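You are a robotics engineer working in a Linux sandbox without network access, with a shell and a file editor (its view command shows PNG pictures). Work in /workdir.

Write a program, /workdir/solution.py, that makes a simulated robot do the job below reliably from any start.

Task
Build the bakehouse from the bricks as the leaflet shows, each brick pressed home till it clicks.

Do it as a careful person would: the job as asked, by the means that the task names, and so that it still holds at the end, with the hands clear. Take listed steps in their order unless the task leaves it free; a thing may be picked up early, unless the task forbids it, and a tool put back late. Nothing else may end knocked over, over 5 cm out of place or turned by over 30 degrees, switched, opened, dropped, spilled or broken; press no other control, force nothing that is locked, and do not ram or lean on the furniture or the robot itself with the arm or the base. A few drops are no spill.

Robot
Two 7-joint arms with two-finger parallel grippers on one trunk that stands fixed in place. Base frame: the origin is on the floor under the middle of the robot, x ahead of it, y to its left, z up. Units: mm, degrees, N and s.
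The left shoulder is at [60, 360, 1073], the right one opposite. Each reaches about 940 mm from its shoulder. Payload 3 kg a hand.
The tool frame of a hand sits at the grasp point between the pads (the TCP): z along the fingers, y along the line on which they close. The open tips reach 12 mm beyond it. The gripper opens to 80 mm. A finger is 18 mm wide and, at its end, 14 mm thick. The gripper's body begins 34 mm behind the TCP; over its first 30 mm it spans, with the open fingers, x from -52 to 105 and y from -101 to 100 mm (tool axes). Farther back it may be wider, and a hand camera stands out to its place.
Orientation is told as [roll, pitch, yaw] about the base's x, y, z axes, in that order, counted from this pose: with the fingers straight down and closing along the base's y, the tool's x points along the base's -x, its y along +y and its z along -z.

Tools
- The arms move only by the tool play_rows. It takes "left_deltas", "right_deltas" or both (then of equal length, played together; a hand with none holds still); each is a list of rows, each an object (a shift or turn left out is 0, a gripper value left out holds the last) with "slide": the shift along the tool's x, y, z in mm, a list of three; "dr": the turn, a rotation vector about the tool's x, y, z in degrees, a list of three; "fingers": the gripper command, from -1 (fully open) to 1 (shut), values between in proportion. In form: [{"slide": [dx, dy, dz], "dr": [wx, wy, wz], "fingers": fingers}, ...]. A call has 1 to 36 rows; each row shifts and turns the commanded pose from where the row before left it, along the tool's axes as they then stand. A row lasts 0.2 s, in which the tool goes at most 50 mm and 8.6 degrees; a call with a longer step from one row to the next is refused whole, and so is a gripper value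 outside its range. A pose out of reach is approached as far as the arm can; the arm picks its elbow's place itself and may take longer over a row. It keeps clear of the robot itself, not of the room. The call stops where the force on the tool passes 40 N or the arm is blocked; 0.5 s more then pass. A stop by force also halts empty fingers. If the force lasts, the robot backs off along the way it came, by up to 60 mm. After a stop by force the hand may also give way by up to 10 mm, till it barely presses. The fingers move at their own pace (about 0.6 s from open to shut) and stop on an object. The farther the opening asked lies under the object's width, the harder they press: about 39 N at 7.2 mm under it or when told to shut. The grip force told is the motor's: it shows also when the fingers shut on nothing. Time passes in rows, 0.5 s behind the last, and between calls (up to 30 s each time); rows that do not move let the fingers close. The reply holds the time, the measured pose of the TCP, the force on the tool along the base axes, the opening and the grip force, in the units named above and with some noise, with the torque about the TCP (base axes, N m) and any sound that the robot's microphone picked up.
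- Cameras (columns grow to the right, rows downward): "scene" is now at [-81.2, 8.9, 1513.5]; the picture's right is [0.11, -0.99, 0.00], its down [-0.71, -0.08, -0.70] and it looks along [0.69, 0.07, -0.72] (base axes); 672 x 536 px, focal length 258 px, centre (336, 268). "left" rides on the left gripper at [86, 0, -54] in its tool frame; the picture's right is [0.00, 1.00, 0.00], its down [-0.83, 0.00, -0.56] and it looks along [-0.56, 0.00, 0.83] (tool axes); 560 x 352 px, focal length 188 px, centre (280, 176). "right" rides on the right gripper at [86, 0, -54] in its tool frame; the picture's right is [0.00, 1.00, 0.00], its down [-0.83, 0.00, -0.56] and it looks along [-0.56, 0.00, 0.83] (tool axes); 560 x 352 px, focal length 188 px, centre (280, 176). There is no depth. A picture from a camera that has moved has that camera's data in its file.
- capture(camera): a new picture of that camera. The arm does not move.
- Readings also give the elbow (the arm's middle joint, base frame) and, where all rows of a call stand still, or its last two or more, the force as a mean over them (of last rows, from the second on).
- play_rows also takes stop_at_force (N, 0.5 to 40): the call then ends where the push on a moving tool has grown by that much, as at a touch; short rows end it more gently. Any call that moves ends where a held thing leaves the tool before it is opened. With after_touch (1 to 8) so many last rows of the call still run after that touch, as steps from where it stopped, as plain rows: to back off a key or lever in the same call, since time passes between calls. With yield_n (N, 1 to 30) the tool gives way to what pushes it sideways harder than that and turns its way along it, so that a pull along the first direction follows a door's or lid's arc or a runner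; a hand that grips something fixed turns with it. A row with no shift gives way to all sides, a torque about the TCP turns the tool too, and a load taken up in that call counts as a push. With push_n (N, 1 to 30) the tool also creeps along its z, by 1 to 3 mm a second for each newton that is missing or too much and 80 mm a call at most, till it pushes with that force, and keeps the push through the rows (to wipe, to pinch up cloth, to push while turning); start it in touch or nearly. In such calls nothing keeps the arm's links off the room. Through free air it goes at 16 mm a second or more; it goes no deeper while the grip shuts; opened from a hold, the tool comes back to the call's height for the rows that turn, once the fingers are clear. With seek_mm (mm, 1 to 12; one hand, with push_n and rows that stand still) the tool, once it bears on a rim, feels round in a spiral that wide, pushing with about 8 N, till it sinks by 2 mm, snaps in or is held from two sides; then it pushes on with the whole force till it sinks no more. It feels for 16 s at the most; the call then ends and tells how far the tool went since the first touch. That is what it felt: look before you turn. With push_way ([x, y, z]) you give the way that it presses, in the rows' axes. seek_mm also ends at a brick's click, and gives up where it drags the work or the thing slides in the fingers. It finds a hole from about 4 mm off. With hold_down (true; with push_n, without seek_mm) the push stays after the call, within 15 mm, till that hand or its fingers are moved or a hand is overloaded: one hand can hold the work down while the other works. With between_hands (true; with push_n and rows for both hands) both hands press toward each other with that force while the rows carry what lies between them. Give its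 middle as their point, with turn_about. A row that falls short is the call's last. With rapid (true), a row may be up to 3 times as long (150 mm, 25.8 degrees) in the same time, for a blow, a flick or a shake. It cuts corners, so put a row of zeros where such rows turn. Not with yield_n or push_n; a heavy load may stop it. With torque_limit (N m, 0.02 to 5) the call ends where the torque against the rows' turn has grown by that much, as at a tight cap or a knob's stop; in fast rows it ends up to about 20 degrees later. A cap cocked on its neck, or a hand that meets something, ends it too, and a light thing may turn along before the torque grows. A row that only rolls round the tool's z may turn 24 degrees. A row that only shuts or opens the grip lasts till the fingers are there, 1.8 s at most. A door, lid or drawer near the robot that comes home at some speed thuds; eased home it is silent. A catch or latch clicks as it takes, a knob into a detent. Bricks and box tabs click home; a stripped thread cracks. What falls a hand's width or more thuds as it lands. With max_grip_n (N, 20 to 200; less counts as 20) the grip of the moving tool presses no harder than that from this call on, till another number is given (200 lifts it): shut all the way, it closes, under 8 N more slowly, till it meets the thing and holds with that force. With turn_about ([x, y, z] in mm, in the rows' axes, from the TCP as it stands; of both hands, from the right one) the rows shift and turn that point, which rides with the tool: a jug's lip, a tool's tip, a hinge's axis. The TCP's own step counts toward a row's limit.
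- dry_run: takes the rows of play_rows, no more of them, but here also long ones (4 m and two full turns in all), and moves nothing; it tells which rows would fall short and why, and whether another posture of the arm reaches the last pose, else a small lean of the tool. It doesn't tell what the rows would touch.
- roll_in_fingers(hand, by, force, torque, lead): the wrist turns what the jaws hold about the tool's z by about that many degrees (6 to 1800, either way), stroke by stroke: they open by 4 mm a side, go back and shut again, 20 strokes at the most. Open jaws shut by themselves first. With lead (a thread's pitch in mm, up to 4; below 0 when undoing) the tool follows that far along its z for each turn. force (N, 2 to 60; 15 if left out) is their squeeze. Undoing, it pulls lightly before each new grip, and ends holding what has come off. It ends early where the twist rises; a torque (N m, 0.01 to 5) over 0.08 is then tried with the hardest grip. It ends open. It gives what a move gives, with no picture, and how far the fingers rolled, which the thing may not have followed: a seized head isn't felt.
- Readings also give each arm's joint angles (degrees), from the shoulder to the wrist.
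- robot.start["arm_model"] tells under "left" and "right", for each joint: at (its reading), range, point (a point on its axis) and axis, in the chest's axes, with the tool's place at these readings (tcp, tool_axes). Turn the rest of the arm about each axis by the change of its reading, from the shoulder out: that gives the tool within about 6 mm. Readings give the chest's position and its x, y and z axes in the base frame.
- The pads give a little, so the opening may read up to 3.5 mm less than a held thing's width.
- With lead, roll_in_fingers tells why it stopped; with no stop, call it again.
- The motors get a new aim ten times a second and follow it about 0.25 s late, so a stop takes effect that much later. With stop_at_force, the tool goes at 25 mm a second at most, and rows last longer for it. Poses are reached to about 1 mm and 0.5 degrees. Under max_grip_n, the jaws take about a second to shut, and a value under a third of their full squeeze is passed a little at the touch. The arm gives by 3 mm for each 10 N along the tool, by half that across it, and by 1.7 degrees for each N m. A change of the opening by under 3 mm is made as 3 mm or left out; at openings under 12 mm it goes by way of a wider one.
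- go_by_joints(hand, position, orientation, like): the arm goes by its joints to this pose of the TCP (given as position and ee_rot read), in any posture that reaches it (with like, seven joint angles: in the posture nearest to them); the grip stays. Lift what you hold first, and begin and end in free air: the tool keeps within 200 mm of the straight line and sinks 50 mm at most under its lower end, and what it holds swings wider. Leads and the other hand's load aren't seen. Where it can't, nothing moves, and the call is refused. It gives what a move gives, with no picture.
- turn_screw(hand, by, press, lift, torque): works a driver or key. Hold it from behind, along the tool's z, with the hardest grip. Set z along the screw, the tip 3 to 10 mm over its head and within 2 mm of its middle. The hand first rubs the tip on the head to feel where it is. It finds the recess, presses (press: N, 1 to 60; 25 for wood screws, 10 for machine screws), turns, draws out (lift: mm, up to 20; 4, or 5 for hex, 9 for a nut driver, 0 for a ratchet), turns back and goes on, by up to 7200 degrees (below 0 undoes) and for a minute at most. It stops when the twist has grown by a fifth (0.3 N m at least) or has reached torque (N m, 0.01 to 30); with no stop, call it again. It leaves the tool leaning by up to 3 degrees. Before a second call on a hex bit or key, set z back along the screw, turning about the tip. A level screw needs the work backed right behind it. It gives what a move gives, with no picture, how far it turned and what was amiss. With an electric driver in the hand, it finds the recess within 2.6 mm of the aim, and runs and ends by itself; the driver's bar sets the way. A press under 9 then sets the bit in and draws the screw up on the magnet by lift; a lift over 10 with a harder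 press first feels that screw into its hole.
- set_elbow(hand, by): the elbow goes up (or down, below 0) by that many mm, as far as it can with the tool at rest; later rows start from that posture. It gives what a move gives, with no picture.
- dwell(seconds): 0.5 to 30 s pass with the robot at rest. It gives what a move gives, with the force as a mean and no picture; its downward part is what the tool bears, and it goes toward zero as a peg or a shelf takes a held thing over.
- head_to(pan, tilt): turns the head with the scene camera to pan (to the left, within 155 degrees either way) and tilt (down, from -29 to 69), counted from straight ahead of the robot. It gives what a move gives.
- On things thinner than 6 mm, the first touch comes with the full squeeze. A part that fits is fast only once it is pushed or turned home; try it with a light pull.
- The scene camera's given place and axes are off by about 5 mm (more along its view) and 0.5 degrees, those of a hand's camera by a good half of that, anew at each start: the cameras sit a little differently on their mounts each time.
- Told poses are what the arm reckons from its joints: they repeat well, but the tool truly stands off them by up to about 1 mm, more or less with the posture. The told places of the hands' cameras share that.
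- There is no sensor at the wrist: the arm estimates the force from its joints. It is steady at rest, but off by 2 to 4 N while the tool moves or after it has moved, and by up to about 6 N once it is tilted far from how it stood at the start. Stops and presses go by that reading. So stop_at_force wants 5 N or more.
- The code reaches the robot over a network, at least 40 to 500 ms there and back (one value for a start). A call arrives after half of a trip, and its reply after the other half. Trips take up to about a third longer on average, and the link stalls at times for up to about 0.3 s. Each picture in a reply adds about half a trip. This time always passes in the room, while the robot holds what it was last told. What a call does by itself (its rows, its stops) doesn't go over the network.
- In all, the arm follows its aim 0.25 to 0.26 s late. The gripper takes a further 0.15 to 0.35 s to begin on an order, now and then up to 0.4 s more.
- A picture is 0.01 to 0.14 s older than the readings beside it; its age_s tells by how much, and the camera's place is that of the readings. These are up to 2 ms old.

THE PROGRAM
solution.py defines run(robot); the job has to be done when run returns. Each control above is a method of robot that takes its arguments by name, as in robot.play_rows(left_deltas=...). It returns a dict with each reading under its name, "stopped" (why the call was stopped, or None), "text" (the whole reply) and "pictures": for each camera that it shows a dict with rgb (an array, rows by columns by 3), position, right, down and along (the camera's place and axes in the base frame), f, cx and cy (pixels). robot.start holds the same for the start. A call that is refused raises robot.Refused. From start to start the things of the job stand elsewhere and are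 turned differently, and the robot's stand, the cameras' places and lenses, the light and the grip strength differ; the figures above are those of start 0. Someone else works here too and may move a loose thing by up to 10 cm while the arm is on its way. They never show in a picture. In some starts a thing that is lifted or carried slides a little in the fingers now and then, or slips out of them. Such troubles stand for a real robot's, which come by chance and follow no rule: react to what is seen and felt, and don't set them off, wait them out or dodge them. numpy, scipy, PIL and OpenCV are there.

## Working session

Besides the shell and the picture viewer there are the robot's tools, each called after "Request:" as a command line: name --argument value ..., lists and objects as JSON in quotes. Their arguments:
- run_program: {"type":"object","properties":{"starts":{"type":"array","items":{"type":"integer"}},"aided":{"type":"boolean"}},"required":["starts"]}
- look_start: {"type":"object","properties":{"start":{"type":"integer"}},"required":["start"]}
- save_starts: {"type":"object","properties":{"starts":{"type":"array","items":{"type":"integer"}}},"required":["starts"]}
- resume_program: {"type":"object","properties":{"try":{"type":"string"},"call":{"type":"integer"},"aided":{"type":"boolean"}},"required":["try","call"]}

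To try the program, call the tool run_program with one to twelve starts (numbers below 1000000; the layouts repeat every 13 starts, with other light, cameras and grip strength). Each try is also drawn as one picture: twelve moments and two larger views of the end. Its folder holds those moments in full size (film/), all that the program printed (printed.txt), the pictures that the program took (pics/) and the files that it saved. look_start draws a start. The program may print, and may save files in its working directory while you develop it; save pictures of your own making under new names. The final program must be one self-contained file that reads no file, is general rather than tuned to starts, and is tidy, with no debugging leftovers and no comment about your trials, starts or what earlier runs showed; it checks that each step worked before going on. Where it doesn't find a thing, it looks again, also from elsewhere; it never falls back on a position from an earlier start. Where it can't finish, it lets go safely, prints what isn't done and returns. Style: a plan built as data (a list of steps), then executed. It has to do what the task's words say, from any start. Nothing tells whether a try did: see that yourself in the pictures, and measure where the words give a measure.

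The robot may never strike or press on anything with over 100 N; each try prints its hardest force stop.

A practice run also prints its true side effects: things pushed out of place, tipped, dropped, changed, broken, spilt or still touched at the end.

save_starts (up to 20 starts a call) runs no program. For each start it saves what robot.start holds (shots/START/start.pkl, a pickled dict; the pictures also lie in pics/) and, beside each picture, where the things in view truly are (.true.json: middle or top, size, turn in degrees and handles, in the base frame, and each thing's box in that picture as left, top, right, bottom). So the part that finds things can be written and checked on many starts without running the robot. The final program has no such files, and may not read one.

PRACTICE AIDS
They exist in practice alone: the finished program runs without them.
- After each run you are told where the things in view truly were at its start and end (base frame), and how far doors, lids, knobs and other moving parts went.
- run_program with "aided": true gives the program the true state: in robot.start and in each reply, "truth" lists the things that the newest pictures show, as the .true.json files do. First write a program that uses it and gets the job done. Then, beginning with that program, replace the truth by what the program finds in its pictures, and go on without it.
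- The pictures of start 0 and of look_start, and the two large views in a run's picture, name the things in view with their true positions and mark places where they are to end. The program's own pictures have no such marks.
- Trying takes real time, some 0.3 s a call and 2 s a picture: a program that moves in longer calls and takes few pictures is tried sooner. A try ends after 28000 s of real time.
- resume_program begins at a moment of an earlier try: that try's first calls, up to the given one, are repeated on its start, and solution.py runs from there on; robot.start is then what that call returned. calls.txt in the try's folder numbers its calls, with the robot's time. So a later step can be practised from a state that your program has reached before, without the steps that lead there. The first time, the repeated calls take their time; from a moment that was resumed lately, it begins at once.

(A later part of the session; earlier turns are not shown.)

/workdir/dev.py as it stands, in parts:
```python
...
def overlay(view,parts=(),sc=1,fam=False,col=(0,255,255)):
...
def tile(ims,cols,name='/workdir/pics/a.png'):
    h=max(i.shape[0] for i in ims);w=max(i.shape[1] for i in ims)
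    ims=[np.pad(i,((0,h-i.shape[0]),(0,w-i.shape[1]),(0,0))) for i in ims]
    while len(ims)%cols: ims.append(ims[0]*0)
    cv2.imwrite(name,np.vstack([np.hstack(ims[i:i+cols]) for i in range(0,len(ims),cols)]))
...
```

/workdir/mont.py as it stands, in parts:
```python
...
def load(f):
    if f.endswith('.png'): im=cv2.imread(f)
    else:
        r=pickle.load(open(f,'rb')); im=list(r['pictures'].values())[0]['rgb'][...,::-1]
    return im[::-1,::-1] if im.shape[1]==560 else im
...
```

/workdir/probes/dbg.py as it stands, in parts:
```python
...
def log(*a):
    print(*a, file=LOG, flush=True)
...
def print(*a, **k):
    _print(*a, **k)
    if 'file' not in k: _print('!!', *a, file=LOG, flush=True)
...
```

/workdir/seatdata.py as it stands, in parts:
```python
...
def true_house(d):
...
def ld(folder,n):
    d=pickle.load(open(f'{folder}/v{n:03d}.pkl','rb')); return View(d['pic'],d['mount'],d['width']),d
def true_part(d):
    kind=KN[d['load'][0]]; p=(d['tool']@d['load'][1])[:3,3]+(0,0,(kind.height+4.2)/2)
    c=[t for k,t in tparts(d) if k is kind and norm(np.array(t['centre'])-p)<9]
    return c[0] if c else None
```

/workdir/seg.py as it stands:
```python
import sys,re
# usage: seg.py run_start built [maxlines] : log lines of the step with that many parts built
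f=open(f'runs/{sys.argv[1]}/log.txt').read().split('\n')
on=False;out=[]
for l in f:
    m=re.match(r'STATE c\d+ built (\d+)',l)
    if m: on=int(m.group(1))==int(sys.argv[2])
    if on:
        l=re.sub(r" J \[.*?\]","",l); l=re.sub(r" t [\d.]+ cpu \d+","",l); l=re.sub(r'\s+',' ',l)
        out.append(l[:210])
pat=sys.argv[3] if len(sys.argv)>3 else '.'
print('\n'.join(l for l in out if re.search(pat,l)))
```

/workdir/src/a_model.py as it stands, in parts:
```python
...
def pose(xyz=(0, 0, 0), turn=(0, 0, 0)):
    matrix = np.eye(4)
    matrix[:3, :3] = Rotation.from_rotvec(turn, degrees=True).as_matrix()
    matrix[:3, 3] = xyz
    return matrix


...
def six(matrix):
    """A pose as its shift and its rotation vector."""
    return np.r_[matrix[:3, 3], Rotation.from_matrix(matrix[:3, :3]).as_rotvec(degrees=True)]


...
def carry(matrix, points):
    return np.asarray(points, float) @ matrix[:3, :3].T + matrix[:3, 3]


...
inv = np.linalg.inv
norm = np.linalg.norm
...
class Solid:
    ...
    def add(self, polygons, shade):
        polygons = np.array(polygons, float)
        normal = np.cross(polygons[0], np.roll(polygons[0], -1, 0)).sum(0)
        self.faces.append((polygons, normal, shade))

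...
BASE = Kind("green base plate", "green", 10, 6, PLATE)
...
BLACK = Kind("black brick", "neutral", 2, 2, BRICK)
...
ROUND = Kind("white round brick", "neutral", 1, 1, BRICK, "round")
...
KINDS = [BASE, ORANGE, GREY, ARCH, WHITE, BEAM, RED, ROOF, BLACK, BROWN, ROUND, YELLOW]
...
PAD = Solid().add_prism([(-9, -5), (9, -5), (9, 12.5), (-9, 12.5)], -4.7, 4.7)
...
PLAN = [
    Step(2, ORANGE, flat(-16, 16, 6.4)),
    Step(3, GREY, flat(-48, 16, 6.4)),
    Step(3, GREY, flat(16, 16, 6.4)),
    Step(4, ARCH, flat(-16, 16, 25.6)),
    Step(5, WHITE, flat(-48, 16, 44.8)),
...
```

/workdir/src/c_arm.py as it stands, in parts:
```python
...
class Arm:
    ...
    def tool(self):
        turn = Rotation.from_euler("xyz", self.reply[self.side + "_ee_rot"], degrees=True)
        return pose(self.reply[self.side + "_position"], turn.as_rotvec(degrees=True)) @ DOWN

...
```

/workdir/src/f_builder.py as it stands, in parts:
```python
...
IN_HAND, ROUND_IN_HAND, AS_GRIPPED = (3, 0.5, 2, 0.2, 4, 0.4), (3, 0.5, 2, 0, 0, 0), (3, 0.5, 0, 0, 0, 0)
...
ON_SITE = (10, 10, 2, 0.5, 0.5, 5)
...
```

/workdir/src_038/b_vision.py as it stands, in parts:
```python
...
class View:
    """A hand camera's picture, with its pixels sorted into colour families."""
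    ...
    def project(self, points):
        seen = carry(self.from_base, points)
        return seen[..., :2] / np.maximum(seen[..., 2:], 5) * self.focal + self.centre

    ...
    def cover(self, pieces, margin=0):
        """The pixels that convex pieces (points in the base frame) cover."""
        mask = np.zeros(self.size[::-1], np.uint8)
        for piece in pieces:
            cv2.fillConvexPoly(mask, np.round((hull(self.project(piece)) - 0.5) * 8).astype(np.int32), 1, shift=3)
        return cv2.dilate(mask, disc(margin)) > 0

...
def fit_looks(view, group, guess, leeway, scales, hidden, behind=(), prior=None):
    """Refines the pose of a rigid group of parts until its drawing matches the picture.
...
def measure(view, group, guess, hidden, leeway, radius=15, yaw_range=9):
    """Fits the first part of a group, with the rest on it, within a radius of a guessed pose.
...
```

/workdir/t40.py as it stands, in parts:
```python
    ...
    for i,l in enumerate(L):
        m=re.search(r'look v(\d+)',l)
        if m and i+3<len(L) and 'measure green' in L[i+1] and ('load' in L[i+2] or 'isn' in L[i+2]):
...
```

```bash
cd /workdir; cat dev.py; cat t18.py; sed -n 47,330p src/b_vision.py
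```

```text
import glob,pickle,json,time,sys
exec(''.join(open(f).read() for f in sorted(glob.glob('/workdir/src/[a-y]_*.py'))))
np.set_printoptions(precision=2,suppress=True,linewidth=170)
TN={'green base plate':BASE,'orange two-by-two building plate':ORANGE,'grey two-by-two brick':GREY,'white two-by-six arch brick':ARCH,'white two-by-two brick':WHITE,'brown two-by-eight building plate':BEAM,'red two-by-two brick':RED,'red two-by-three sloped brick':ROOF,'black two-by-two brick':BLACK,'brown two-by-two brick':BROWN,'white round brick':ROUND,'yellow two-by-two sloped brick':YELLOW}
def truth(s):
    d={}
    for c in ['scene','left','right']:
        for t in json.load(open(f'/workdir/shots/{s}/pics/000_{c}.true.json'))['things']: d[(t['name'],tuple(t['centre']))]=t
    return [t for t in d.values() if t['name'] in TN]
FC=np.array([(0,0,0),(150,80,120),(0,180,0),(200,200,200),(0,0,255),(0,160,255)],np.uint8)
def overlay(view,parts=(),sc=1,fam=False,col=(0,255,255)):
    im=FC[view.family] if fam else view.rgb[...,::-1].astype(np.uint8).copy()
    im=cv2.resize(im,None,fx=sc,fy=sc,interpolation=cv2.INTER_NEAREST if fam else cv2.INTER_CUBIC)
    for c in cv2.findContours(view.hand.astype(np.uint8),cv2.RETR_LIST,cv2.CHAIN_APPROX_SIMPLE)[0]: cv2.polylines(im,[((c+.5)*sc).astype(np.int32)],True,(255,200,0),1)
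    for kind,at in parts:
        eye=carry(inv(at),view.eye)
        for P,n,sh in kind.faces:
            if sh in (6,7,8,9,11): continue
            for p in P[(eye-P[:,0])@n>0]: cv2.polylines(im,[np.round((view.project(carry(at,p))*sc-.5)*16).astype(np.int32)],True,col,1,cv2.LINE_AA,4)
    return np.ascontiguousarray(im[::-1,::-1])
def tile(ims,cols,name='/workdir/pics/a.png'):
    h=max(i.shape[0] for i in ims);w=max(i.shape[1] for i in ims)
    ims=[np.pad(i,((0,h-i.shape[0]),(0,w-i.shape[1]),(0,0))) for i in ims]
    while len(ims)%cols: ims.append(ims[0]*0)
    cv2.imwrite(name,np.vstack([np.hstack(ims[i:i+cols]) for i in range(0,len(ims),cols)]))
def loadv(run,n):
    d=pickle.load(open(glob.glob(f'/workdir/runs/{run:03d}_*/v{n:03d}.pkl')[0],'rb'))
    return View(d['pic'],d['mount'],d['width']),d
def crop(view,im,at,kind,sc,m=15):
    px=view.project(carry(at,kind.box));lo=np.clip(px.min(0)-m,0,None).astype(int);hi=np.minimum(px.max(0)+m,view.size).astype(int)
    return np.ascontiguousarray(im[::-1,::-1][lo[1]*sc:hi[1]*sc,lo[0]*sc:hi[0]*sc][::-1,::-1])
from dev import *
def lv(s,n,run=24):
    d=pickle.load(open(f'/workdir/runs/{run:03d}_start{s}/v{n:03d}.pkl','rb'))
    return View(d['pic'],d['mount'],d['width']),d
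if __name__=='__main__':
    ims=[]
    for a in sys.argv[1:]:
        s,n=map(int,a.split(':')[-2:]); v,d=lv(s,n,int(a.split(':')[0]) if a.count(':')==2 else 24)
        im=np.ascontiguousarray(v.rgb[::-1,::-1,::-1].astype(np.uint8)); cv2.putText(im,a,(5,15),0,.5,(0,255,255),1); ims.append(im)
    tile(ims,3 if len(ims)>4 else 2)
class View:
    """A hand camera's picture, with its pixels sorted into colour families."""

    def __init__(self, picture, mount, width):
        self.rgb = picture["rgb"].astype(np.float32)
        self.focal, self.centre = picture["f"], np.array([picture["cx"], picture["cy"]])
        self.size = np.array(self.rgb.shape[1::-1])
        axes = np.stack([picture["right"], picture["down"], picture["along"]], 1)
        self.told = pose(picture["position"], Rotation.from_matrix(axes).as_rotvec(degrees=True))
        self.tool = self.told @ inv(CAMERA_IN_TOOL)
        self.width = width
        self.use_mount(mount)
        self.sort_colours()

    def use_mount(self, mount):
        self.camera = self.told @ mount
        self.eye = self.camera[:3, 3]
        self.from_base = inv(self.camera)
        pieces = finger_pieces(self.width) + [corners((-22, 22), (-105, 105), (-45, -31))]
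        self.hand = self.cover([carry(self.tool, piece) for piece in pieces], 3)

    def project(self, points):
        seen = carry(self.from_base, points)
        return seen[..., :2] / np.maximum(seen[..., 2:], 5) * self.focal + self.centre

    def on_plane(self, pixels, z):
        flat_rays = (np.asarray(pixels, float) - self.centre) / self.focal
        rays = np.concatenate([flat_rays, np.ones_like(flat_rays[..., :1])], -1) @ self.camera[:3, :3].T
        return self.eye + rays * (z - self.eye[2]) / np.minimum(rays[..., 2:], -1e-3)

    def cover(self, pieces, margin=0):
        """The pixels that convex pieces (points in the base frame) cover."""
        mask = np.zeros(self.size[::-1], np.uint8)
        for piece in pieces:
            cv2.fillConvexPoly(mask, np.round((hull(self.project(piece)) - 0.5) * 8).astype(np.int32), 1, shift=3)
        return cv2.dilate(mask, disc(margin)) > 0

    def parts_cover(self, parts, margin=0):
        return self.cover([carry(at, kind.shell) for kind, at in parts], margin)

    @property
    def blind(self):
        """The pixels that tell nothing about the table: the hand, the room and the picture's rim."""
        return self.hand | grown(np.pad(self.over_table[1:-1, 1:-1] == 0, 1, constant_values=True), 1)

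    def sort_colours(self):
        """The purple table top serves as the reference that takes the colour cast out. A blurred
        edge pixel goes to the table or to the part, whichever makes up most of its colour."""
        smooth = blur(self.rgb, 0.6)
        red, green, blue = np.log(smooth + 8).transpose(2, 0, 1)
        purple = ((red + blue) / 2 - green > 0.14) & (blue > green + 0.03) & (red < blue + 0.35) & ~self.hand
        reference = np.median(smooth[purple], 0) if purple.sum() > 500 else (118, 96, 133)
        smooth = smooth / np.float32(reference) * np.float32((120, 90, 150))
        self.logs = np.log(smooth + 8)
        family = self.families(self.logs)
        other = opened(family != TABLE, 1)
        near = grown(other, 3)
        ground = weighted_blur(smooth, ~near + 1e-4 * ~other, 4)
        part = weighted_blur(smooth, other * norm(smooth - ground, axis=-1) ** 2, 1.3)
        share = ((smooth - ground) * (part - ground)).sum(-1) / (norm(part - ground, axis=-1) ** 2 + 1)
        on_top = ~grown(~other, 1) | other & (share > 0.3) | near & (share > 0.5)
        gaps = [cv2.distanceTransform(np.uint8(~opened(family == f, 2 if f == REDDISH else 1)), cv2.DIST_L2, 3)
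                for f in range(GREENISH, WARM + 1)]
        self.family = np.where(on_top, GREENISH + np.argmin(gaps, 0), TABLE).astype(np.uint8)
        bare = opened(~on_top & ~self.hand, 5)
        self.over_table = np.zeros(bare.shape, np.uint8)
        if bare.any():
            cv2.fillConvexPoly(self.over_table, np.int32(hull(pixels_of(bare))), 1)

    def families(self, logs):
        a, b = self.chroma(logs)
        rules = [(logs.max(-1) < 3.6, NEUTRAL),
                 ((logs[..., 2] > 3.9) & (0.45 * a + 0.89 * b > 0.21) & (a < 0.45) & (a > -0.05), TABLE),
                 (a < -0.16, GREENISH),
                 ((np.hypot(a, b) < 0.27) | (b > a), NEUTRAL),
                 (b > -0.45 * a, REDDISH)]
        return np.select(*zip(*rules), WARM)

    @staticmethod
    def chroma(logs):
        return logs[..., 0] - logs[..., 1] - 0.09, logs[..., 2] - logs[..., 1] - 0.13

    def against_table(self, patch):
        """The picture's logarithmic colours, counted from the brightness of the table round a patch."""
        ground = grown(patch, 12) & ~grown(patch, 5) & (self.family == TABLE)
        return self.logs - (np.median(self.logs[ground].mean(1)) if ground.any() else 4.75)

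    def colour_of(self, patch):
        """The name of a patch's colour. Glare pales it, but hardly changes the strength of the hue."""
        cores = (~grown(~patch, 2), ~grown(~patch, 1), patch)
        logs = self.against_table(patch)[next(core for core in cores if core.sum() >= min(12, patch.sum()))]
        a, b = self.chroma(logs)
        saturation = np.hypot(a, b)
        strength = saturation * np.exp(logs.mean(1))
        if np.median(saturation) < 0.145 or np.median(strength) < 0.08:
            return "neutral"
        vivid = saturation >= np.median(saturation)
        hue = np.degrees(np.median(np.arctan2(-b[vivid], a[vivid])))
        if abs(hue) > 105:
            return "green"
        if np.percentile(strength, 85) < 0.44:
            return "brown"
        return "red" if hue < 20 else "orange" if hue < 67 else "yellow"

    def neutral_brick(self, patch, at):
        """Tells white from grey from black by the brick's top, which is lit as the table is."""
        top = self.cover([carry(at, corners((-15, 15), (-15, 15), (BRICK,)))]) & ~grown(~patch, 1)
        light = np.percentile(self.against_table(patch)[top if top.any() else patch].mean(1), 60)
        return WHITE if light > 0.52 - norm(at[:3, 3] - self.eye) / 3000 else GREY if light > -0.15 else BLACK

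    def hole_contrast(self, kind, at):
        """How much darker the picture is where a part has the hollows of its studs than round them."""
        def brightness(radius):
            pixels = self.project(carry(at, kind.holes[:, None] + radius * CIRCLE))
            return cv2.remap(self.logs.max(-1), np.float32(pixels - 0.5), None, cv2.INTER_LINEAR).mean(1)

        return np.median(brightness(3.8) - brightness(1.2))

    def from_above(self, image, z, origin, shape, step):
        """An image laid out on the level z: columns run along x, rows along y."""
        grid = np.array([[step, 0, origin[0]], [0, step, origin[1]], [0, 0, z], [0, 0, 1]])
        lens = np.array([[self.focal, 0, self.centre[0] - 0.5], [0, self.focal, self.centre[1] - 0.5], [0, 0, 1]])
        to_pixels = lens @ self.from_base[:3] @ grid
        laid = cv2.warpPerspective(image.astype(np.float32), to_pixels, shape,
                                   flags=cv2.INTER_LINEAR | cv2.WARP_INVERSE_MAP)
        columns, rows = np.meshgrid(np.arange(shape[0]), np.arange(shape[1]))
        return laid * (to_pixels[2, 0] * columns + to_pixels[2, 1] * rows + to_pixels[2, 2] > 1)


def match_outline(view, kind, patch, hidden, guess, radius, yaw_range):
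    """The place and yaw near a guessed pose at which a part's outline best covers a patch."""
    evidence = np.where(patch, 1, np.where(hidden, 0, np.where(view.family == TABLE, -1, -0.3)))
    z, middle = guess[2, 3] + kind.height / 2, guess[:2, 3]
    step = np.clip(norm(kind.half) / 25, 1, 2)
    count = 0 if kind.form == "round" else int(yaw_range / np.clip(250 / norm(kind.half), 3, 8)) + 1
    centred = shifted(guess, -guess[:3, 3])
    turns = [flat(0, 0, 0, yaw) @ centred for yaw in np.linspace(-yaw_range, yaw_range, 2 * count + 1) * bool(count)]
    outlines = []
    for turn in turns:
        rays = carry(turn, kind.shell) + guess[:3, 3] - view.eye
        outlines.append(hull(view.eye + rays * (z - view.eye[2]) / np.minimum(rays[:, 2:], -1)) - middle)
    inner = int(min(np.abs(np.concatenate(outlines)).max(), 200) / step) + 2
    reach = int(radius / step) + 1
    laid = view.from_above(evidence, z, middle - (inner + reach) * step, (2 * (inner + reach) + 1,) * 2, step)
    best = (-np.inf, guess)
    for turn, outline in zip(turns, outlines):
        stamp = np.zeros((2 * inner + 1,) * 2, np.uint8)
        cv2.fillConvexPoly(stamp, np.round((outline / step + inner) * 8).astype(np.int32), 1, shift=3)
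        scores = cv2.matchTemplate(laid, stamp.astype(np.float32), cv2.TM_CCORR)
        top = scores.max()
        if top > best[0]:
            rows, columns = np.nonzero(scores >= top - 0.002 * abs(top))
            place = middle + (np.array([columns.mean(), rows.mean()]) - reach) * step
            best = (top, shifted(turn, (*place, guess[2, 3])))
    return best[1]


def rim_between(patch, ground):
    """Points along the border between two sets of pixels."""
    rim = [pixels_of(border) + half
           for border, half in (((patch[:, 1:] & ground[:, :-1]) | (patch[:, :-1] & ground[:, 1:]), (0.5, 0)),
                                ((patch[1:] & ground[:-1]) | (patch[:-1] & ground[1:]), (0, 0.5))) if border.any()]
    rim = np.concatenate(rim + [np.zeros((0, 2))])
    return rim[::len(rim) // 250 + 1]


def fit_rims(kind, rims, guess, leeway):
    """Refines a part's pose until its outline runs along the rims, each given with its view."""
    spread = np.diag(leeway)[np.flatnonzero(leeway)]

    def placed(values):
        change = values @ spread
        return guess @ pose(change[:3], change[3:])

    def outside(view, rim, shell):
        pixels = view.project(shell)
        outline = pixels[cv2.convexHull(np.float32(pixels), returnPoints=False)[:, 0]]
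        normals = (np.roll(outline, -1, 0) - outline)[:, ::-1] * (1, -1)
        normals /= norm(normals, axis=1, keepdims=True) + 1e-9
        return (rim @ normals.T - (outline * normals).sum(1)).max(1)

    def errors(values):
        shell = carry(placed(values), kind.shell)
        return np.concatenate([np.arcsinh(outside(view, rim, shell) - 0.7) for view, rim in rims] + [2 * values])

    return placed(least_squares(errors, np.zeros(len(spread)), loss="soft_l1", x_scale=0.1, max_nfev=20, ftol=1e-4).x)


def fit_rim(view, kind, patch, hidden, guess, leeway):
    """Fits a part's outline to the border between a patch and the table."""
    rim = rim_between(patch, (view.family == TABLE) & ~hidden & ~patch)
    return fit_rims(kind, [(view, rim)], guess, leeway) if len(rim) >= 20 else guess


def draw(canvas, solid, placed, focal, centre, first_shade):
    """Paints a solid's shade numbers; placed is its pose in the camera frame."""
    def paint(polygons, shade):
        seen = carry(placed, polygons)
        seen = seen[seen[..., 2].min(1) > 10]
        if len(seen):
            pixels = (seen[..., :2] / seen[..., 2:] * focal + centre) * FINE - 0.5
            cv2.fillPoly(canvas, list(np.round(pixels * 16).astype(np.int32)), int(first_shade + shade), shift=4)

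    eye = inv(placed)[:3, 3]
    for polygons, normal, shade in solid.faces:
        facing = (eye - polygons[:, 0]) @ normal > 0
        if facing.any():
            paint(polygons[facing], shade)
    sight = eye - solid.holes
    slip = sight[:, :2] * HOLE_DEPTH / (np.abs(sight[:, 2:]) + HOLE_DEPTH)
    shows = (norm(slip, axis=1) < 1.9 * HOLE_RADIUS) & (sight[:, 2] > 0)
    if shows.any():
        slip = slip[shows]
        angles = (np.arctan2(slip[:, 1:], slip[:, :1])
                  + np.arccos(norm(slip, axis=1, keepdims=True) / 2 / HOLE_RADIUS) * np.linspace(-1, 1, 7))
        arc = np.stack([np.cos(angles), np.sin(angles)], -1) * HOLE_RADIUS
        floor = np.concatenate([arc, slip[:, None] - arc[:, 1:-1]], 1)
        paint(solid.holes[shows][:, None] + np.pad(floor, ((0, 0), (0, 0), (0, 1))), HOLE_FLOOR)


Fit = namedtuple("Fit", "pose information misfit")


def fit_looks(view, group, guess, leeway, scales, hidden, behind=(), prior=None):
    """Refines the pose of a rigid group of parts until its drawing matches the picture.

    group lists (kind, pose in the group), behind lists (solid, pose in the base frame) in drawing
    order. leeway gives the spread of the six pose values about the prior (0 holds one fixed).
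    The faces' colours are fitted too, and only local contrast counts, so shadows and glare do not.
    """
    leeway = np.array(leeway, float)
    free = np.flatnonzero(leeway)
    prior = guess if prior is None else prior
    points = np.concatenate([carry(at, kind.box) for kind, at in group])
    pixels = view.project(carry(guess, points))
    low = np.clip(pixels.min(0) - 12, 0, view.size - 24).astype(int)
    high = np.clip(pixels.max(0) + 12, low + 24, view.size).astype(int)
    window = np.s_[low[1]:high[1], low[0]:high[0]]
    size = tuple(int(n) for n in high - low)
    usable = ~hidden[window]
    eye = carry(inv(guess), view.eye)
    group = sorted(group, key=lambda part: (round(part[1][2, 3]), -norm(part[1][:3, 3] - eye)))
    backdrop = np.zeros((size[1] * FINE, size[0] * FINE), np.uint8)
    for i, (solid, at) in enumerate(behind):
        draw(backdrop, solid, view.from_base @ at, view.focal, view.centre - low, 1 + i * SHADES)
    own = 1 + len(behind) * SHADES
    mm_per_pixel = norm(eye - points.mean(0)) / view.focal
    nudges = 0.6 * mm_per_pixel * np.r_[np.ones(3), np.full(3, 57.3 / norm(points, axis=1).mean())]

    def drawing(at):
        canvas = backdrop.copy()
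        for i, (kind, local) in enumerate(group):
            draw(canvas, kind, view.from_base @ at @ local, view.focal, view.centre - low, own + i * SHADES)
        return canvas

    def shrunk(image):
        return cv2.resize(image, size, interpolation=cv2.INTER_AREA).astype(np.float32)

    result = Fit(guess, None, 1.0)
    for scale in scales:
        soft = np.hypot(scale, 0.6)
        canvas = drawing(result.pose)
        seen = blur(view.rgb[window], scale)
        near = cv2.dilate(shrunk(cv2.compare(canvas, own, cv2.CMP_GE)), disc(2 * scale + 2)) > 0
        near &= usable
        if near.sum() < 40:
            return Fit(guess, None, 1.0)
        shades = np.flatnonzero(cv2.calcHist([canvas], [0], None, [256], [0, 256]))
        shares = np.stack([blur(shrunk(cv2.compare(canvas, int(s), cv2.CMP_EQ)), soft)[near] / 255 for s in shades], 1)
        kernel = (int(6 * soft + 2) | 1,) * 2
        weight = near.astype(np.float32)[..., None]

        def local_mean(image):
            def spread(values):
                return cv2.blur(cv2.blur(values, kernel), kernel).reshape(values.shape)
            return spread(image * weight) / (spread(weight) + 1e-4)

        for _ in range(2):
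            weighted = shares * weight[near]
            means = weighted.T @ seen[near] / (weighted.sum(0)[:, None] + 1e-6)
            colours = np.linalg.solve(weighted.T @ shares + 0.3 * np.eye(len(shades)),
                                      weighted.T @ seen[near] + 0.3 * means)
            model = np.zeros_like(seen)
            model[near] = shares @ colours
```

```bash
cd /workdir; export OMP_NUM_THREADS=1 OPENBLAS_NUM_THREADS=1; cat > t47.py <<'EOF'
from dev import *
import re
KN={k.name:k for k in KINDS}
def round_cases(pat):
    for f in sorted(glob.glob(pat)):
        cur=None
        for l in open(f):
            if l.startswith('PERFORM'): cur='round' in l and l.strip().endswith('step'); looks=[]
            if not cur: continue
            m=re.match(r'  look v(\d+)',l)
            if m: looks.append(int(m[1]))
            if l.startswith('  PUSHED') and 'bare' not in l:
                yield f[:-8],list(looks),float(l.split()[2]),l.split()[4]=='True'
def ld(folder,n):
    d=pickle.load(open(f'{folder}/v{n:03d}.pkl','rb')); return View(d['pic'],d['mount'],d['width']),d
if __name__=='__main__':
    ims=[]
    for name in sys.argv[1:]:
        folder,looks,gap,cl=next(round_cases(f'runs/{name}/log.txt'))
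        v,d=ld(folder,looks[-1])
        grp=[(BASE,np.eye(4))]+[(s.kind,s.at) for s in PLAN[:d['built']]]
        hid=v.blind|v.cover([carry(v.tool@d['load'][1],ROUND.box)],4)
        fit=measure(v,grp,d['base'],hid,ON_SITE,0)
        at=v.tool@d['load'][1]
        for parts in ([],[(ROUND,at),(BLACK,fit.pose@PLAN[10].at)]):
            im=overlay(v,parts,sc=5) if parts else np.ascontiguousarray(cv2.resize(v.rgb[...,::-1].astype(np.uint8),None,fx=5,fy=5,interpolation=cv2.INTER_CUBIC)[::-1,::-1])
            c=(v.size-v.project(at[:3,3]))*5; x,y=int(c[0]),int(c[1])
            im=np.ascontiguousarray(im[max(y-200,0):y+160,x-170:x+170]); cv2.putText(im,f'{name} {gap}',(5,15),0,.5,(0,255,255),1); ims.append(im)
    tile(ims,4)
EOF
python t47.py 038_start225 042_start225 036_start204 036_start212 038_start224 038_start231
```

```text
(no output)
```

View /workdir/pics/a.png

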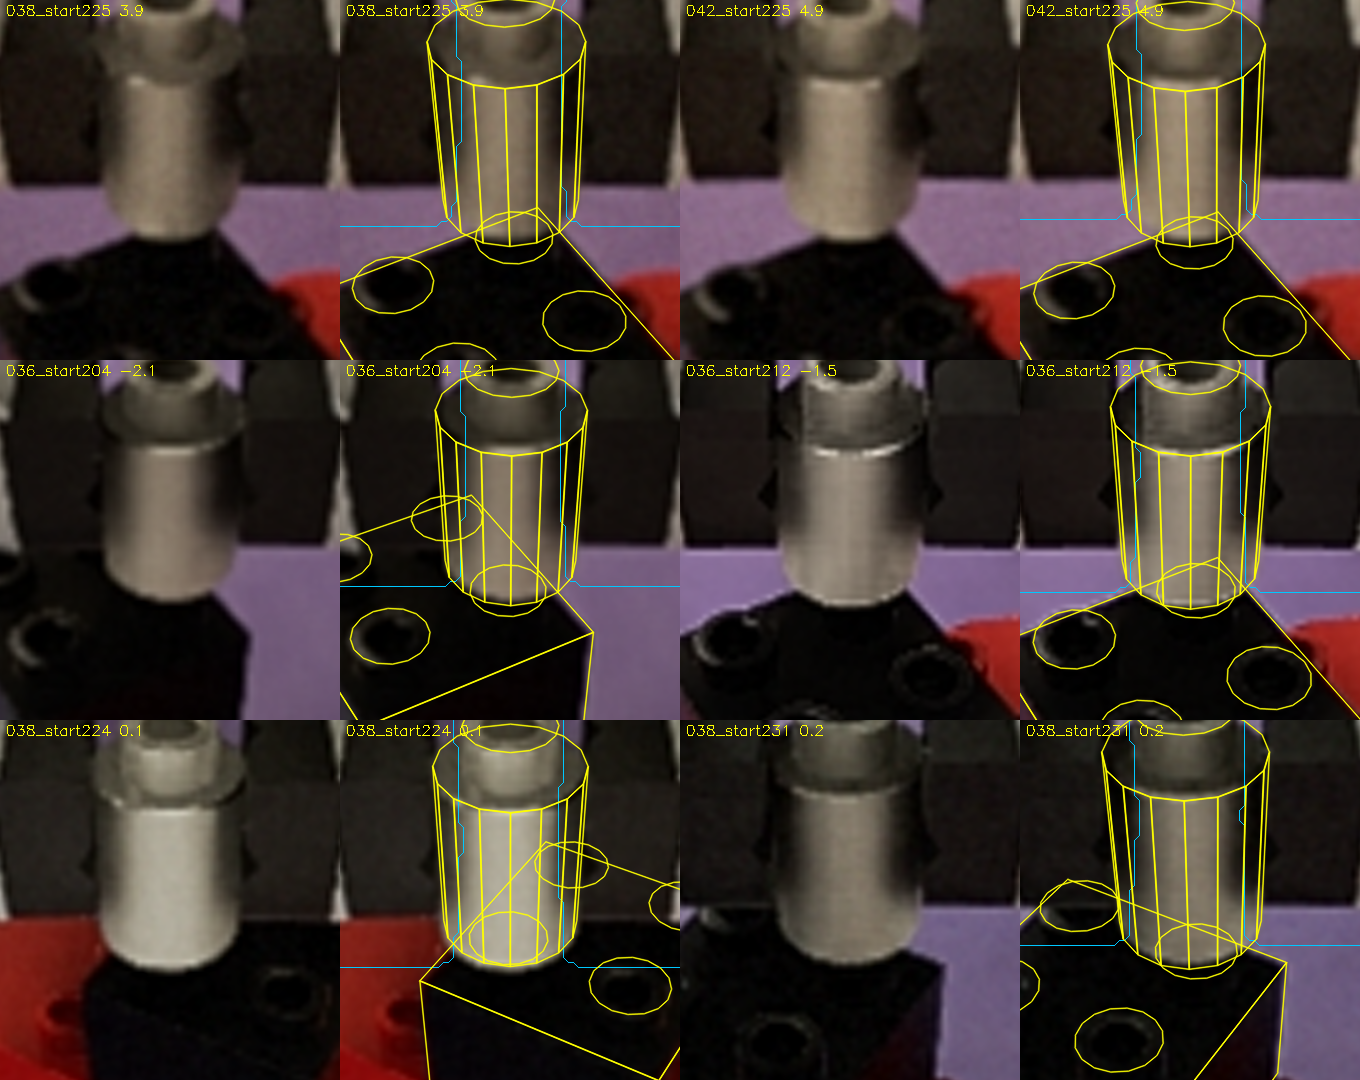

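```bash
cd /workdir; export OMP_NUM_THREADS=1 OPENBLAS_NUM_THREADS=1; cat > t48.py <<'EOF'
from seatdata import *
from t47 import round_cases
out=[]
for pat in ('runs/024_*/log.txt','runs/025_*/log.txt','runs/026_*/log.txt','runs/029_*/log.txt','runs/031_*/log.txt','runs/032_*/log.txt'):
    seen=set()
    for folder,looks,gap,cl in round_cases(pat):
        for n in looks[-2:]:
            if (folder,n) in seen: continue
            seen.add((folder,n))
            v,d=ld(folder,n)
            if not d['truth'] or not d['load']: continue
            H=true_house(d); t=true_part(d)
            if H is None or t is None: continue
            grp=[(BASE,np.eye(4))]+[(s.kind,s.at) for s in PLAN[:d['built']]]
            _,at,gripped=d['load']
            hid=v.blind|v.cover([carry(v.tool@at,ROUND.box)],4)
            fit=measure(v,grp,d['base'],hid,ON_SITE,0)
            if not fit: continue
            behind=[(k,fit.pose@a) for k,a in grp]
            pads=[(PAD,v.tool@pose((0,s*(ROUND.half[1]+4.7),0))) for s in (-1,1)]
            def fitted(g,lee):
                f=fit_looks(v,[(ROUND,np.eye(4))],v.tool@g,lee,(2.2,1.5,1.0,0.8,0.7),np.zeros_like(v.hand),behind+pads,v.tool@gripped); return f.pose
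            free=fitted(gripped,ROUND_IN_HAND); fixed=fitted(gripped,AS_GRIPPED)
            seat=(fit.pose@PLAN[12].at)[:3,3]; tseat=(H@PLAN[12].at)[:3,3]
            X=v.tool[:3,0]*(1,1,0); X/=norm(X)
            true=(np.array(t['centre'])-tseat)@X
            row=dict(folder=folder,n=n,side=d['side'],dz=seat[2]-d['table']-108.8,true=true,fixed=(fixed[:3,3]-seat)@X,free=(free[:3,3]-seat)@X,
                     fz=free[2,3]-fixed[2,3],h=fixed[2,3]-d['table']-108.8,tz=t['foot_top_z'][0]-740-108.8,hx=(seat-tseat)@X,px=(fixed[:3,3]-np.array(t['centre']))@X,gap=gap,tilt=t['tilt'])
            out.append(row)
            print(folder[5:],n,d['side'][0],' '.join(f'{k} {row[k]:5.2f}' for k in ('h','tz','dz','fz','hx','px')),'err fixed %5.2f free %5.2f'%(row['fixed']-true,row['free']-true),gap,t['tilt'],flush=True)
pickle.dump(out,open('round_rows.pkl','wb'))
EOF
time python t48.py
```

```text
024_start1 80 r h 32.68 tz 32.20 dz -0.12 fz -1.88 hx -0.44 px -0.26 err fixed  0.18 free -2.89 4.4 0
024_start1 81 r h  7.95 tz  7.20 dz  0.08 fz -0.51 hx -0.61 px -0.25 err fixed  0.36 free -0.31 4.4 0
024_start12 84 l h 31.12 tz 31.20 dz -1.10 fz -0.66 hx  0.21 px  0.21 err fixed -0.00 free -0.95 -2.4 0
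024_start12 85 l h  8.83 tz  9.20 dz -0.74 fz -0.48 hx  0.04 px  0.20 err fixed  0.16 free -0.59 -2.4 3
024_start2 209 l h 32.20 tz 32.20 dz -1.25 fz -0.65 hx -0.15 px  0.14 err fixed  0.29 free -0.17 -4.53 0
024_start2 210 l h  9.15 tz  9.20 dz -1.05 fz -0.12 hx -0.32 px -0.81 err fixed -0.48 free -0.54 -4.53 4
024_start3 85 l h 31.74 tz 32.20 dz -0.49 fz -0.32 hx -0.70 px -1.95 err fixed -1.26 free -1.73 -1.84 4
024_start3 86 l h  8.08 tz  8.20 dz  0.62 fz  0.62 hx -0.18 px -0.89 err fixed -0.71 free  0.03 -1.84 3
024_start4 102 l h 30.21 tz 30.20 dz -0.12 fz -0.20 hx -1.46 px -0.80 err fixed  0.66 free  0.36 -1.73 1
024_start4 103 l h  8.11 tz  8.20 dz -0.14 fz  0.34 hx -2.14 px -2.45 err fixed -0.31 free  0.24 -1.73 3
024_start6 82 l h 34.38 tz 34.20 dz -0.53 fz -0.54 hx -1.79 px -1.73 err fixed  0.06 free -0.46 -1.84 3
024_start6 83 l h 10.20 tz 10.20 dz -0.44 fz  0.08 hx -1.62 px -1.71 err fixed -0.09 free -0.01 -1.84 4
024_start7 157 l h 33.09 tz 33.20 dz -1.40 fz -0.75 hx -2.21 px -1.75 err fixed  0.46 free -0.47 -1.92 3
024_start7 158 l h  9.31 tz  9.20 dz -0.90 fz -0.61 hx -1.90 px -1.81 err fixed  0.09 free -0.75 -1.92 5
024_start8 119 l h 34.38 tz 34.20 dz -0.89 fz -0.15 hx -1.64 px -1.51 err fixed  0.13 free -0.07 -4.63 3
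024_start8 120 l h 10.59 tz 10.20 dz -0.67 fz -0.23 hx -1.88 px -1.71 err fixed  0.18 free -0.06 -4.63 6
025_start3 86 l h 31.95 tz 32.20 dz -0.39 fz  0.24 hx -0.75 px -0.71 err fixed  0.04 free  0.31 3.0 0
025_start3 87 l h  6.84 tz  7.20 dz  0.54 fz  1.35 hx -0.65 px -0.87 err fixed -0.23 free  1.26 3.0 0
026_start13 90 l h 31.27 tz 32.20 dz -0.73 fz  0.15 hx -0.90 px -1.36 err fixed -0.46 free -0.30 0.3 0
026_start13 91 l h  6.87 tz  7.20 dz -0.42 fz  0.57 hx -1.26 px -0.90 err fixed  0.36 free  1.09 0.3 0
026_start14 95 l h 31.86 tz 32.20 dz -2.28 fz -0.77 hx -1.21 px  0.69 err fixed  1.90 free  0.78 3.6 0
026_start14 96 l h  7.04 tz  8.20 dz -1.39 fz -0.46 hx -0.86 px  0.76 err fixed  1.62 free  0.99 3.6 0
026_start18 82 l h 31.40 tz 32.20 dz  0.16 fz  0.37 hx -1.01 px -2.76 err fixed -1.75 free -1.16 2.5 0
026_start18 83 l h  7.76 tz  8.20 dz  0.58 fz  1.10 hx -1.00 px -2.01 err fixed -1.01 free  0.58 2.5 0
026_start19 97 l h 31.59 tz 32.20 dz -1.32 fz  0.12 hx -0.84 px -1.15 err fixed -0.31 free -0.15 1.9 0
026_start19 98 l h  6.38 tz  7.20 dz -1.43 fz  0.43 hx -0.88 px -0.86 err fixed  0.02 free  0.41 1.9 0
026_start21 89 l h 35.11 tz 35.20 dz -0.12 fz  0.14 hx -0.19 px  0.58 err fixed  0.77 free  0.86 -2.1 0
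026_start21 90 l h  7.26 tz  7.20 dz -0.15 fz  0.03 hx -0.10 px  0.49 err fixed  0.59 free  0.62 -2.1 1
026_start22 123 r h 32.39 tz 32.20 dz -0.30 fz -2.68 hx -0.73 px  0.00 err fixed  0.73 free -4.23 0.1 0
026_start22 124 r h  7.74 tz  7.20 dz  0.64 fz -0.82 hx -0.34 px -0.84 err fixed -0.50 free -1.68 0.1 0
026_start23 94 r h 30.87 tz 30.20 dz -1.13 fz -1.60 hx -1.27 px  0.54 err fixed  1.81 free -0.99 4.3 0
026_start23 95 r h  7.97 tz  7.20 dz -0.69 fz -1.46 hx -1.17 px  0.21 err fixed  1.38 free -0.62 4.3 1
026_start23 96 r h 32.75 tz 32.20 dz -0.97 fz -0.13 hx -1.31 px  0.62 err fixed  1.93 free  1.62 4.2 1
026_start23 97 r h  8.01 tz  7.20 dz -0.84 fz -1.19 hx -1.28 px  0.12 err fixed  1.41 free -0.21 4.2 1
026_start23 103 r h 32.69 tz 32.20 dz -0.95 fz -1.02 hx -1.62 px  0.25 err fixed  1.87 free  0.15 2.9 0
026_start23 104 r h  7.69 tz  7.20 dz -0.75 fz -1.90 hx -1.69 px -0.22 err fixed  1.47 free -1.12 2.9 0
026_start23 110 r h 11.04 tz 10.20 dz -0.69 fz -1.72 hx -1.58 px  0.82 err fixed  2.40 free  0.06 3.6 0
026_start23 111 r h  7.71 tz  7.20 dz -0.63 fz -1.96 hx -1.70 px  0.11 err fixed  1.81 free -0.89 3.6 0
026_start24 93 l h 32.19 tz 32.20 dz -0.96 fz -0.91 hx -1.23 px -0.91 err fixed  0.32 free -1.08 0.9 0
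026_start24 94 l h  6.90 tz  7.20 dz -1.37 fz  0.00 hx -1.87 px -0.57 err fixed  1.30 free  1.30 0.9 0
026_start25 97 l h 31.32 tz 32.20 dz -1.42 fz -0.64 hx -0.65 px  0.17 err fixed  0.82 free -0.13 -0.3 0
026_start25 98 l h  6.96 tz  7.20 dz -1.06 fz -0.07 hx -0.99 px  0.32 err fixed  1.31 free  1.20 -0.3 0
026_start28 81 l h 33.75 tz 33.20 dz -0.74 fz -1.07 hx  0.15 px  0.94 err fixed  0.79 free -0.65 4.7 0
026_start28 82 l h  6.87 tz  6.20 dz -0.23 fz -0.25 hx  0.23 px  1.65 err fixed  1.42 free  1.19 4.7 0
026_start30 94 r h 30.83 tz 31.20 dz -1.14 fz -1.52 hx -0.45 px  0.86 err fixed  1.31 free -1.18 0.8 0
026_start30 95 r h  7.94 tz  8.20 dz -0.59 fz -0.88 hx -0.39 px -0.19 err fixed  0.19 free -1.05 0.8 0
026_start33 106 l h 30.77 tz 31.20 dz -1.25 fz -0.23 hx -0.91 px -0.93 err fixed -0.02 free -0.29 -0.2 0
026_start33 107 l h  6.38 tz  7.20 dz -0.84 fz  0.12 hx -0.84 px -0.61 err fixed  0.23 free  0.42 -0.2 0
031_start100 80 r h 32.00 tz 31.20 dz  0.45 fz -0.61 hx  0.60 px -0.78 err fixed -1.38 free -2.40 -0.6 0
031_start100 81 r h  8.09 tz  8.20 dz  1.25 fz  0.17 hx  0.77 px  0.07 err fixed -0.71 free -0.42 -0.6 0
031_start101 83 r h 11.53 tz 11.20 dz  0.20 fz -1.16 hx  0.57 px  0.65 err fixed  0.08 free -1.64 0.2 0
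031_start101 84 r h  7.70 tz  7.20 dz -0.40 fz -1.27 hx  0.20 px  1.16 err fixed  0.96 free -0.77 0.2 0
031_start102 80 l h 31.53 tz 32.20 dz -1.03 fz  0.16 hx -0.65 px -0.59 err fixed  0.07 free  0.37 -0.1 0
031_start102 81 l h  7.12 tz  8.20 dz -0.82 fz  0.18 hx -0.47 px -0.30 err fixed  0.17 free  0.44 -0.1 0
031_start103 90 l h 31.19 tz 32.20 dz -2.53 fz -1.47 hx -0.95 px  0.56 err fixed  1.51 free -0.14 0.0 0
031_start103 91 l h  6.53 tz  7.20 dz -1.85 fz -1.41 hx -1.34 px  0.65 err fixed  1.99 free  0.43 0.0 0
031_start104 87 l h 31.06 tz 31.20 dz -0.18 fz  0.31 hx  0.32 px -0.88 err fixed -1.20 free -0.72 0.0 0
031_start104 88 l h  7.50 tz  8.20 dz  0.04 fz  0.28 hx -0.06 px -0.60 err fixed -0.55 free -0.15 0.0 0
031_start105 100 l h 31.54 tz 32.20 dz -1.70 fz -0.45 hx -1.53 px -0.66 err fixed  0.88 free  0.22 -0.2 0
031_start105 101 l h  7.05 tz  8.20 dz -1.01 fz  0.47 hx -1.77 px -0.53 err fixed  1.24 free  1.76 -0.2 0
031_start106 77 l h 32.64 tz 33.20 dz -1.45 fz -0.76 hx -0.86 px -0.59 err fixed  0.28 free -0.74 -0.1 0
031_start106 78 l h  6.61 tz  7.20 dz -0.60 fz -0.33 hx -1.40 px  0.06 err fixed  1.46 free  1.05 -0.1 0
031_start107 89 l h 29.99 tz 30.20 dz -0.13 fz  0.23 hx  0.33 px -1.22 err fixed -1.54 free -1.22 0.1 0
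031_start107 90 l h  6.84 tz  7.20 dz  0.03 fz  0.85 hx  0.32 px -0.88 err fixed -1.19 free -0.18 0.1 0
real	1m36.883s
user	1m37.531s
sys	0m2.158s
```

```bash
cd /workdir; python - <<'EOF'
import pickle,numpy as np
R=pickle.load(open('round_rows.pkl','rb'))
R=[r for r in R if r['tilt']<=1]
for name,sel in (('all',R),('ready',[r for r in R if r['h']<15]),('hover',[r for r in R if r['h']>15])):
    e=np.array([r['fixed']-r['true'] for r in sel]); dz=np.array([r['dz'] for r in sel]); right=np.array([r['side']=='right' for r in sel]); ef=np.array([r['free']-r['true'] for r in sel]); fz=np.array([r['fz'] for r in sel])
    print(name,len(sel),'fixed %.2f sd %.2f'%(e.mean(),e.std()),'free %.2f sd %.2f'%(ef.mean(),ef.std()))
    for cols,lab in (([np.ones_like(dz),dz],'1,dz'),([np.ones_like(dz),dz,right],'1,dz,right'),([np.ones_like(dz),dz,fz],'1,dz,fz')):
        A=np.array(cols,float).T; c=np.linalg.lstsq(A,e,rcond=None)[0]; print('  ',lab,c.round(2),'sd %.2f'%(e-A@c).std())
EOF
```

```text
all 53 fixed 0.51 sd 1.00 free -0.21 sd 1.13
   1,dz [-0.01 -0.79] sd 0.82
   1,dz,right [-0.45 -0.96  0.94] sd 0.70
   1,dz,fz [-0.14 -0.62 -0.5 ] sd 0.71
ready 27 fixed 0.65 sd 0.95 free 0.14 sd 0.93
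   1,dz [ 0.22 -0.93] sd 0.69
   1,dz,right [-0.12 -1.06  0.69] sd 0.61
   1,dz,fz [ 0.13 -0.73 -0.52] sd 0.52
hover 26 fixed 0.36 sd 1.03 free -0.57 sd 1.19
   1,dz [-0.42 -0.9 ] sd 0.81
   1,dz,right [-0.89 -1.07  1.17] sd 0.64
   1,dz,fz [-0.63 -0.77 -0.54] sd 0.71
```

```bash
cd /workdir; export OMP_NUM_THREADS=1 OPENBLAS_NUM_THREADS=1; cat > t49.py <<'EOF'
from t47 import *
cases=[]
for f in sorted(glob.glob('runs/0[234]*/log.txt')):
    L=open(f).read().splitlines(); cur=False
    for i,l in enumerate(L):
        if l.startswith('PERFORM'): cur='round' in l and l.strip().endswith('step')
        if cur and l.startswith('  PUSHED') and 'bare' not in l and L[i+1].startswith('  look'):
            nxt=next((x for x in L[i+2:] if 'PUSHED' in x),'')
            cases.append((f[:-8],int(L[i+1].split()[1][1:]),l.split()[2],nxt[:45]))
ims=[]
for folder,n,gap,nxt in cases:
    v,d=ld(folder,n)
    if not d['load']: continue
    grp=[(BASE,np.eye(4))]+[(s.kind,s.at) for s in PLAN[:d['built']]]
    _,at,gripped=d['load']
    hid=v.blind|v.cover([carry(v.tool@at,ROUND.box)],4)
    fit=measure(v,grp,d['base'],hid,ON_SITE,0) or measure(v,grp,d['base'],hid,ON_SITE,15)
    seat=fit.pose@PLAN[12].at
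    behind=[(k,fit.pose@a) for k,a in grp]
    pads=[(PAD,v.tool@pose((0,s*(ROUND.half[1]+4.7),0))) for s in (-1,1)]
    g=v.tool@at; g[:3,3]=seat[:3,3]
    out=[]
    for lee in (ROUND_IN_HAND,(3,.5,3,0,10,0)):
        f=fit_looks(v,[(ROUND,np.eye(4))],g,lee,(2.2,1.5,1.0,0.8,0.7),np.zeros_like(v.hand),behind+pads)
        out+=[six(inv(g)@f.pose)[[0,1,2,4]],round(float(f.misfit),2)]
    print(folder[5:],n,gap,'w',d['width'],'believed',six(inv(g)@v.tool@at)[:3],*out,'|',nxt)
    for parts in ([],[(ROUND,g),(BLACK,fit.pose@PLAN[10].at)]):
        im=overlay(v,parts,sc=4) if parts else np.ascontiguousarray(cv2.resize(v.rgb[...,::-1].astype(np.uint8),None,fx=4,fy=4,interpolation=cv2.INTER_CUBIC)[::-1,::-1])
        c=(v.size-v.project(g[:3,3]))*4; x,y=int(c[0]),int(c[1])
        im=np.ascontiguousarray(im[max(y-220,0):y+100,x-130:x+130]); cv2.putText(im,f'{folder[5:]} {gap}',(5,15),0,.5,(0,255,255),1); ims.append(im)
tile(ims,6)
EOF
python t49.py; python seg.py 034_start204 12 | cut -c1-190 | sed -n 1,50p
```

```text
026_start23 96 4.1 w 14.9 believed [-0.33  0.   33.72] [-0.68  0.44 -1.45  0.  ] 0.58 [ 1.84  0.27 -1.99 -4.03] 0.6 |   PUSHED gap 4.2 clicked False white round br
036_start204 102 -2.1 w 14.9 believed [-0.69  0.06 -1.15] [ 1.95 -0.08 -0.4   0.  ] 0.61 [ 2.12 -0.13 -1.05  3.01] 0.6 |   PUSHED gap 0.05 clicked True bare
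036_start212 147 -1.5 w 15.0 believed [-0.06 -0.33 -0.64] [ 0.73 -0.41  0.65 -0.  ] 0.56 [ 0.86 -0.44  0.07  2.32] 0.56 |   PUSHED gap 0.09 clicked True yellow slope t
038_start225 132 2.39 w 15.0 believed [0.07 1.48 4.81] [3.47 0.07 1.72 0.  ] 0.75 [ 3.93 -0.01  0.57  5.18] 0.75 |   PUSHED gap -7.5 clicked False bare
042_start225 131 0.4 w 14.6 believed [-3.06 -0.45  2.39] [ 1.28 -0.11 -0.01  0.  ] 0.65 [ 0.96 -0.09 -0.47  3.71] 0.64 |   PUSHED gap -3.49 clicked True white round b
STATE c509 built 12 next white round brick
 play c510 l 27 at [636.5 480.2 973.6] off [ 2.91 -1.77 -0.6 -0. -0.2 -0.3 ] F [0.6, -0.3, -1.2] w 41.0 
 look v108 c513 right at [587.9 -54.7 811.1] 2
 look v109 c515 right at [587.3 -54.9 914.5] -150
 examine x -> white round brick [587.99 -52.19 739.39 0. 0. 14.41] 0.31 
 look v110 c518 left at [588.1 -52.2 813.2] -16
 look v111 c520 left at [556.4 -27.7 914.2] 142
 examine x -> white round brick [587.86 -52.5 739.59 0. 0. 4.12] 0.22 
 look v112 c523 right at [587.9 -52.1 814. ] 4
 look v113 c525 right at [587.3 -53.4 914. ] -150
 examine x -> white round brick [587.08 -52.21 740.11 0. 0. 7.36] 0.25 
PERFORM Carry right white round brick [587.08 -52.21 7.36] tilt 0 step
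 play c527 r 9 {'stop_at_force': 7} at [587.4 -52.3 759.1] off [-0.3 -0.13 -0.35 0.1 -0.1 0.26] F [0.0, 0.5, -0.4] w 25.0 
 play c528 r 1 {'max_grip_n': 200} at [587.4 -52.3 759.2] off [-0.3 -0.13 -0.45 0.1 -0.1 0.26] F [0.0, 0.4, -0.5] w 14.8 
 look v114 c530 right at [587.2 -52.1 793.5] 7
 load [ 0.08 0.01 -0. 0. -0. -0. ] 0.55
 look v115 c532 right at [ 693.6 -106.5 900.9] 60
 measure green base plate [ 668.87 -115. 739.03 -0.8 0.34 -88.74] 0.69
 load [-1.15 -0.03 -0. 0. 0. -0. ] 0.65
 seat: part off [-2.41 -0.11 32.9 -0.1 0. -1.26]
 play c534 r 8 {'stop_at_force': 7} at [ 694.7 -104.7 875. ] off [ 0.31 -0.21 0.5 -0. 0.1 -0.24] F [-1.4, -0.2, -0.9] w 14.8 
 look v116 c535 right at [ 694.7 -104.7 875. ] 62
 measure green base plate [ 669.7 -113.8 739.24 0.12 0.3 -88.99] 0.69
 load [-0.76 -0.02 -0. 0. -0. 0. ] 0.59
 seat: part off [ 0.34 -0.18 7. -0. 0.1 0.49]
 settled [ 0.15 0.18 -0.2 0.1 0.3 -0.11]
 bear c541 r 9 at [ 694.9 -104.8 872.1] off [ -1.77 -1.69 -11.48 0.3 -0.42 -0.11] F [-3.7, 0.3, 18.0] w 14.8 
 bear c542 r 4 at [ 694.7 -104.8 872. ] off [ -2.98 -2.46 -15.1 0.5 -0.72 -0.11] F [-0.9, -0.4, 22.4] w 14.8 
 bear c543 r 3 at [ 694.9 -104.5 871.8] off [ -3.76 -2.78 -17.26 0.6 -0.72 -0.1 ] F [-2.3, -0.8, 27.2] w 14.8 
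 RUB 0.7 2.2
 bear c544 r 9 at [ 694.5 -104.6 871.7] off [-0.57 -0.41 -2.32 0.1 -0.22 -0.11] F [-2.4, 1.8, 4.0] w 14.8 
 bear c545 r 35 at [ 695.3 -105.6 871.7] off [-0.09 -1.6 -2.32 0. -0.22 -0.11] F [2.4, 0.7, 1.8] w 14.8 
 bear c546 r 5 at [ 695.1 -105.6 871.7] off [-1.16 -2.27 -8.38 0.3 -0.52 -0.11] F [3.4, 2.3, 12.4] w 14.8 
 bear c547 r 5 at [ 695.2 -105.6 871.5] off [ -2.52 -3.29 -15. 0.4 -0.62 -0.11] F [2.4, 0.8, 22.2] w 14.8 
 bear c548 r 4 at [ 695.1 -105. 867.8] off [ -3.41 -3.22 -13.77 0.4 -0.72 -0.11] F [4.2, 1.9, 19.8] w 15.1 
 bear c549 r 8 at [ 694.2 -104.8 868. ] off [ 0.24 0.1 -0.06 -0.1 -0.12 -0.11] F [-0.4, 2.3, -3.0] w 15.1 
 PUSHED gap 0.0 clicked False white round brick tool off home [-0.04 0.22 -0. -0.1 -0.3 0.11]
 play c550 r 1 {'max_grip_n': 20} at [ 694.2 -104.8 868. ] off [ 0.24 0.1 -0.06 -0.1 -0.12 -0.11] F [-0.2, 2.3, -3.2] w 15.1 
 play c551 r 1 {'max_grip_n': 20} at [ 694.2 -104.8 868. ] off [ 0.24 0.1 -0.06 -0.1 -0.12 -0.11] F [-0.2, 2.4, -3.1] w 25.2 
 play c552 r 2 at [ 694.3 -105.2 912.1] off [ 0.54 -0.18 0.83 -0.1 -0.12 -0.11] F [-1.0, 1.8, -2.4] w 25.2 ['heard: thud']
 PRESS right [ -8. 24. 144.7]
 look v117 c554 right at [ 694. -105.7 939.1] 91
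 measure green base plate [ 663.54 -118.26 739.11 -0.21 -0.53 -89.18] 0.65
 play c556 r 6 {'stop_at_force': 7} at [ 687.2 -109.6 889.9] off [-0.33 0.22 0.05 -0.1 0.1 0.12] F [-0.5, 0.4, 1.1] w 0.0 
 bear c557 r 8 at [ 685.7 -111. 877. ] off [ 0.24 -0.02 0.03 -0. 0.1 0.12] F [-1.2, -0.2, 0.1] w 0.0 
 bear c558 r 3 at [ 687.4 -110.1 877.4] off [ 0.18 0.02 -0.35 -0. 0.1 0.12] F [-0.7, 0.5, -2.2] w 0.0 
 PUSHED gap -7.05 clicked False bare
 PRESS right [ -8. 24. 144.7]
 look v118 c561 right at [ 688. -110.3 939.4] 91
 measure green base plate [ 664.33 -119.03 739.59 -0.21 -0.89 -89.17] 0.71
```

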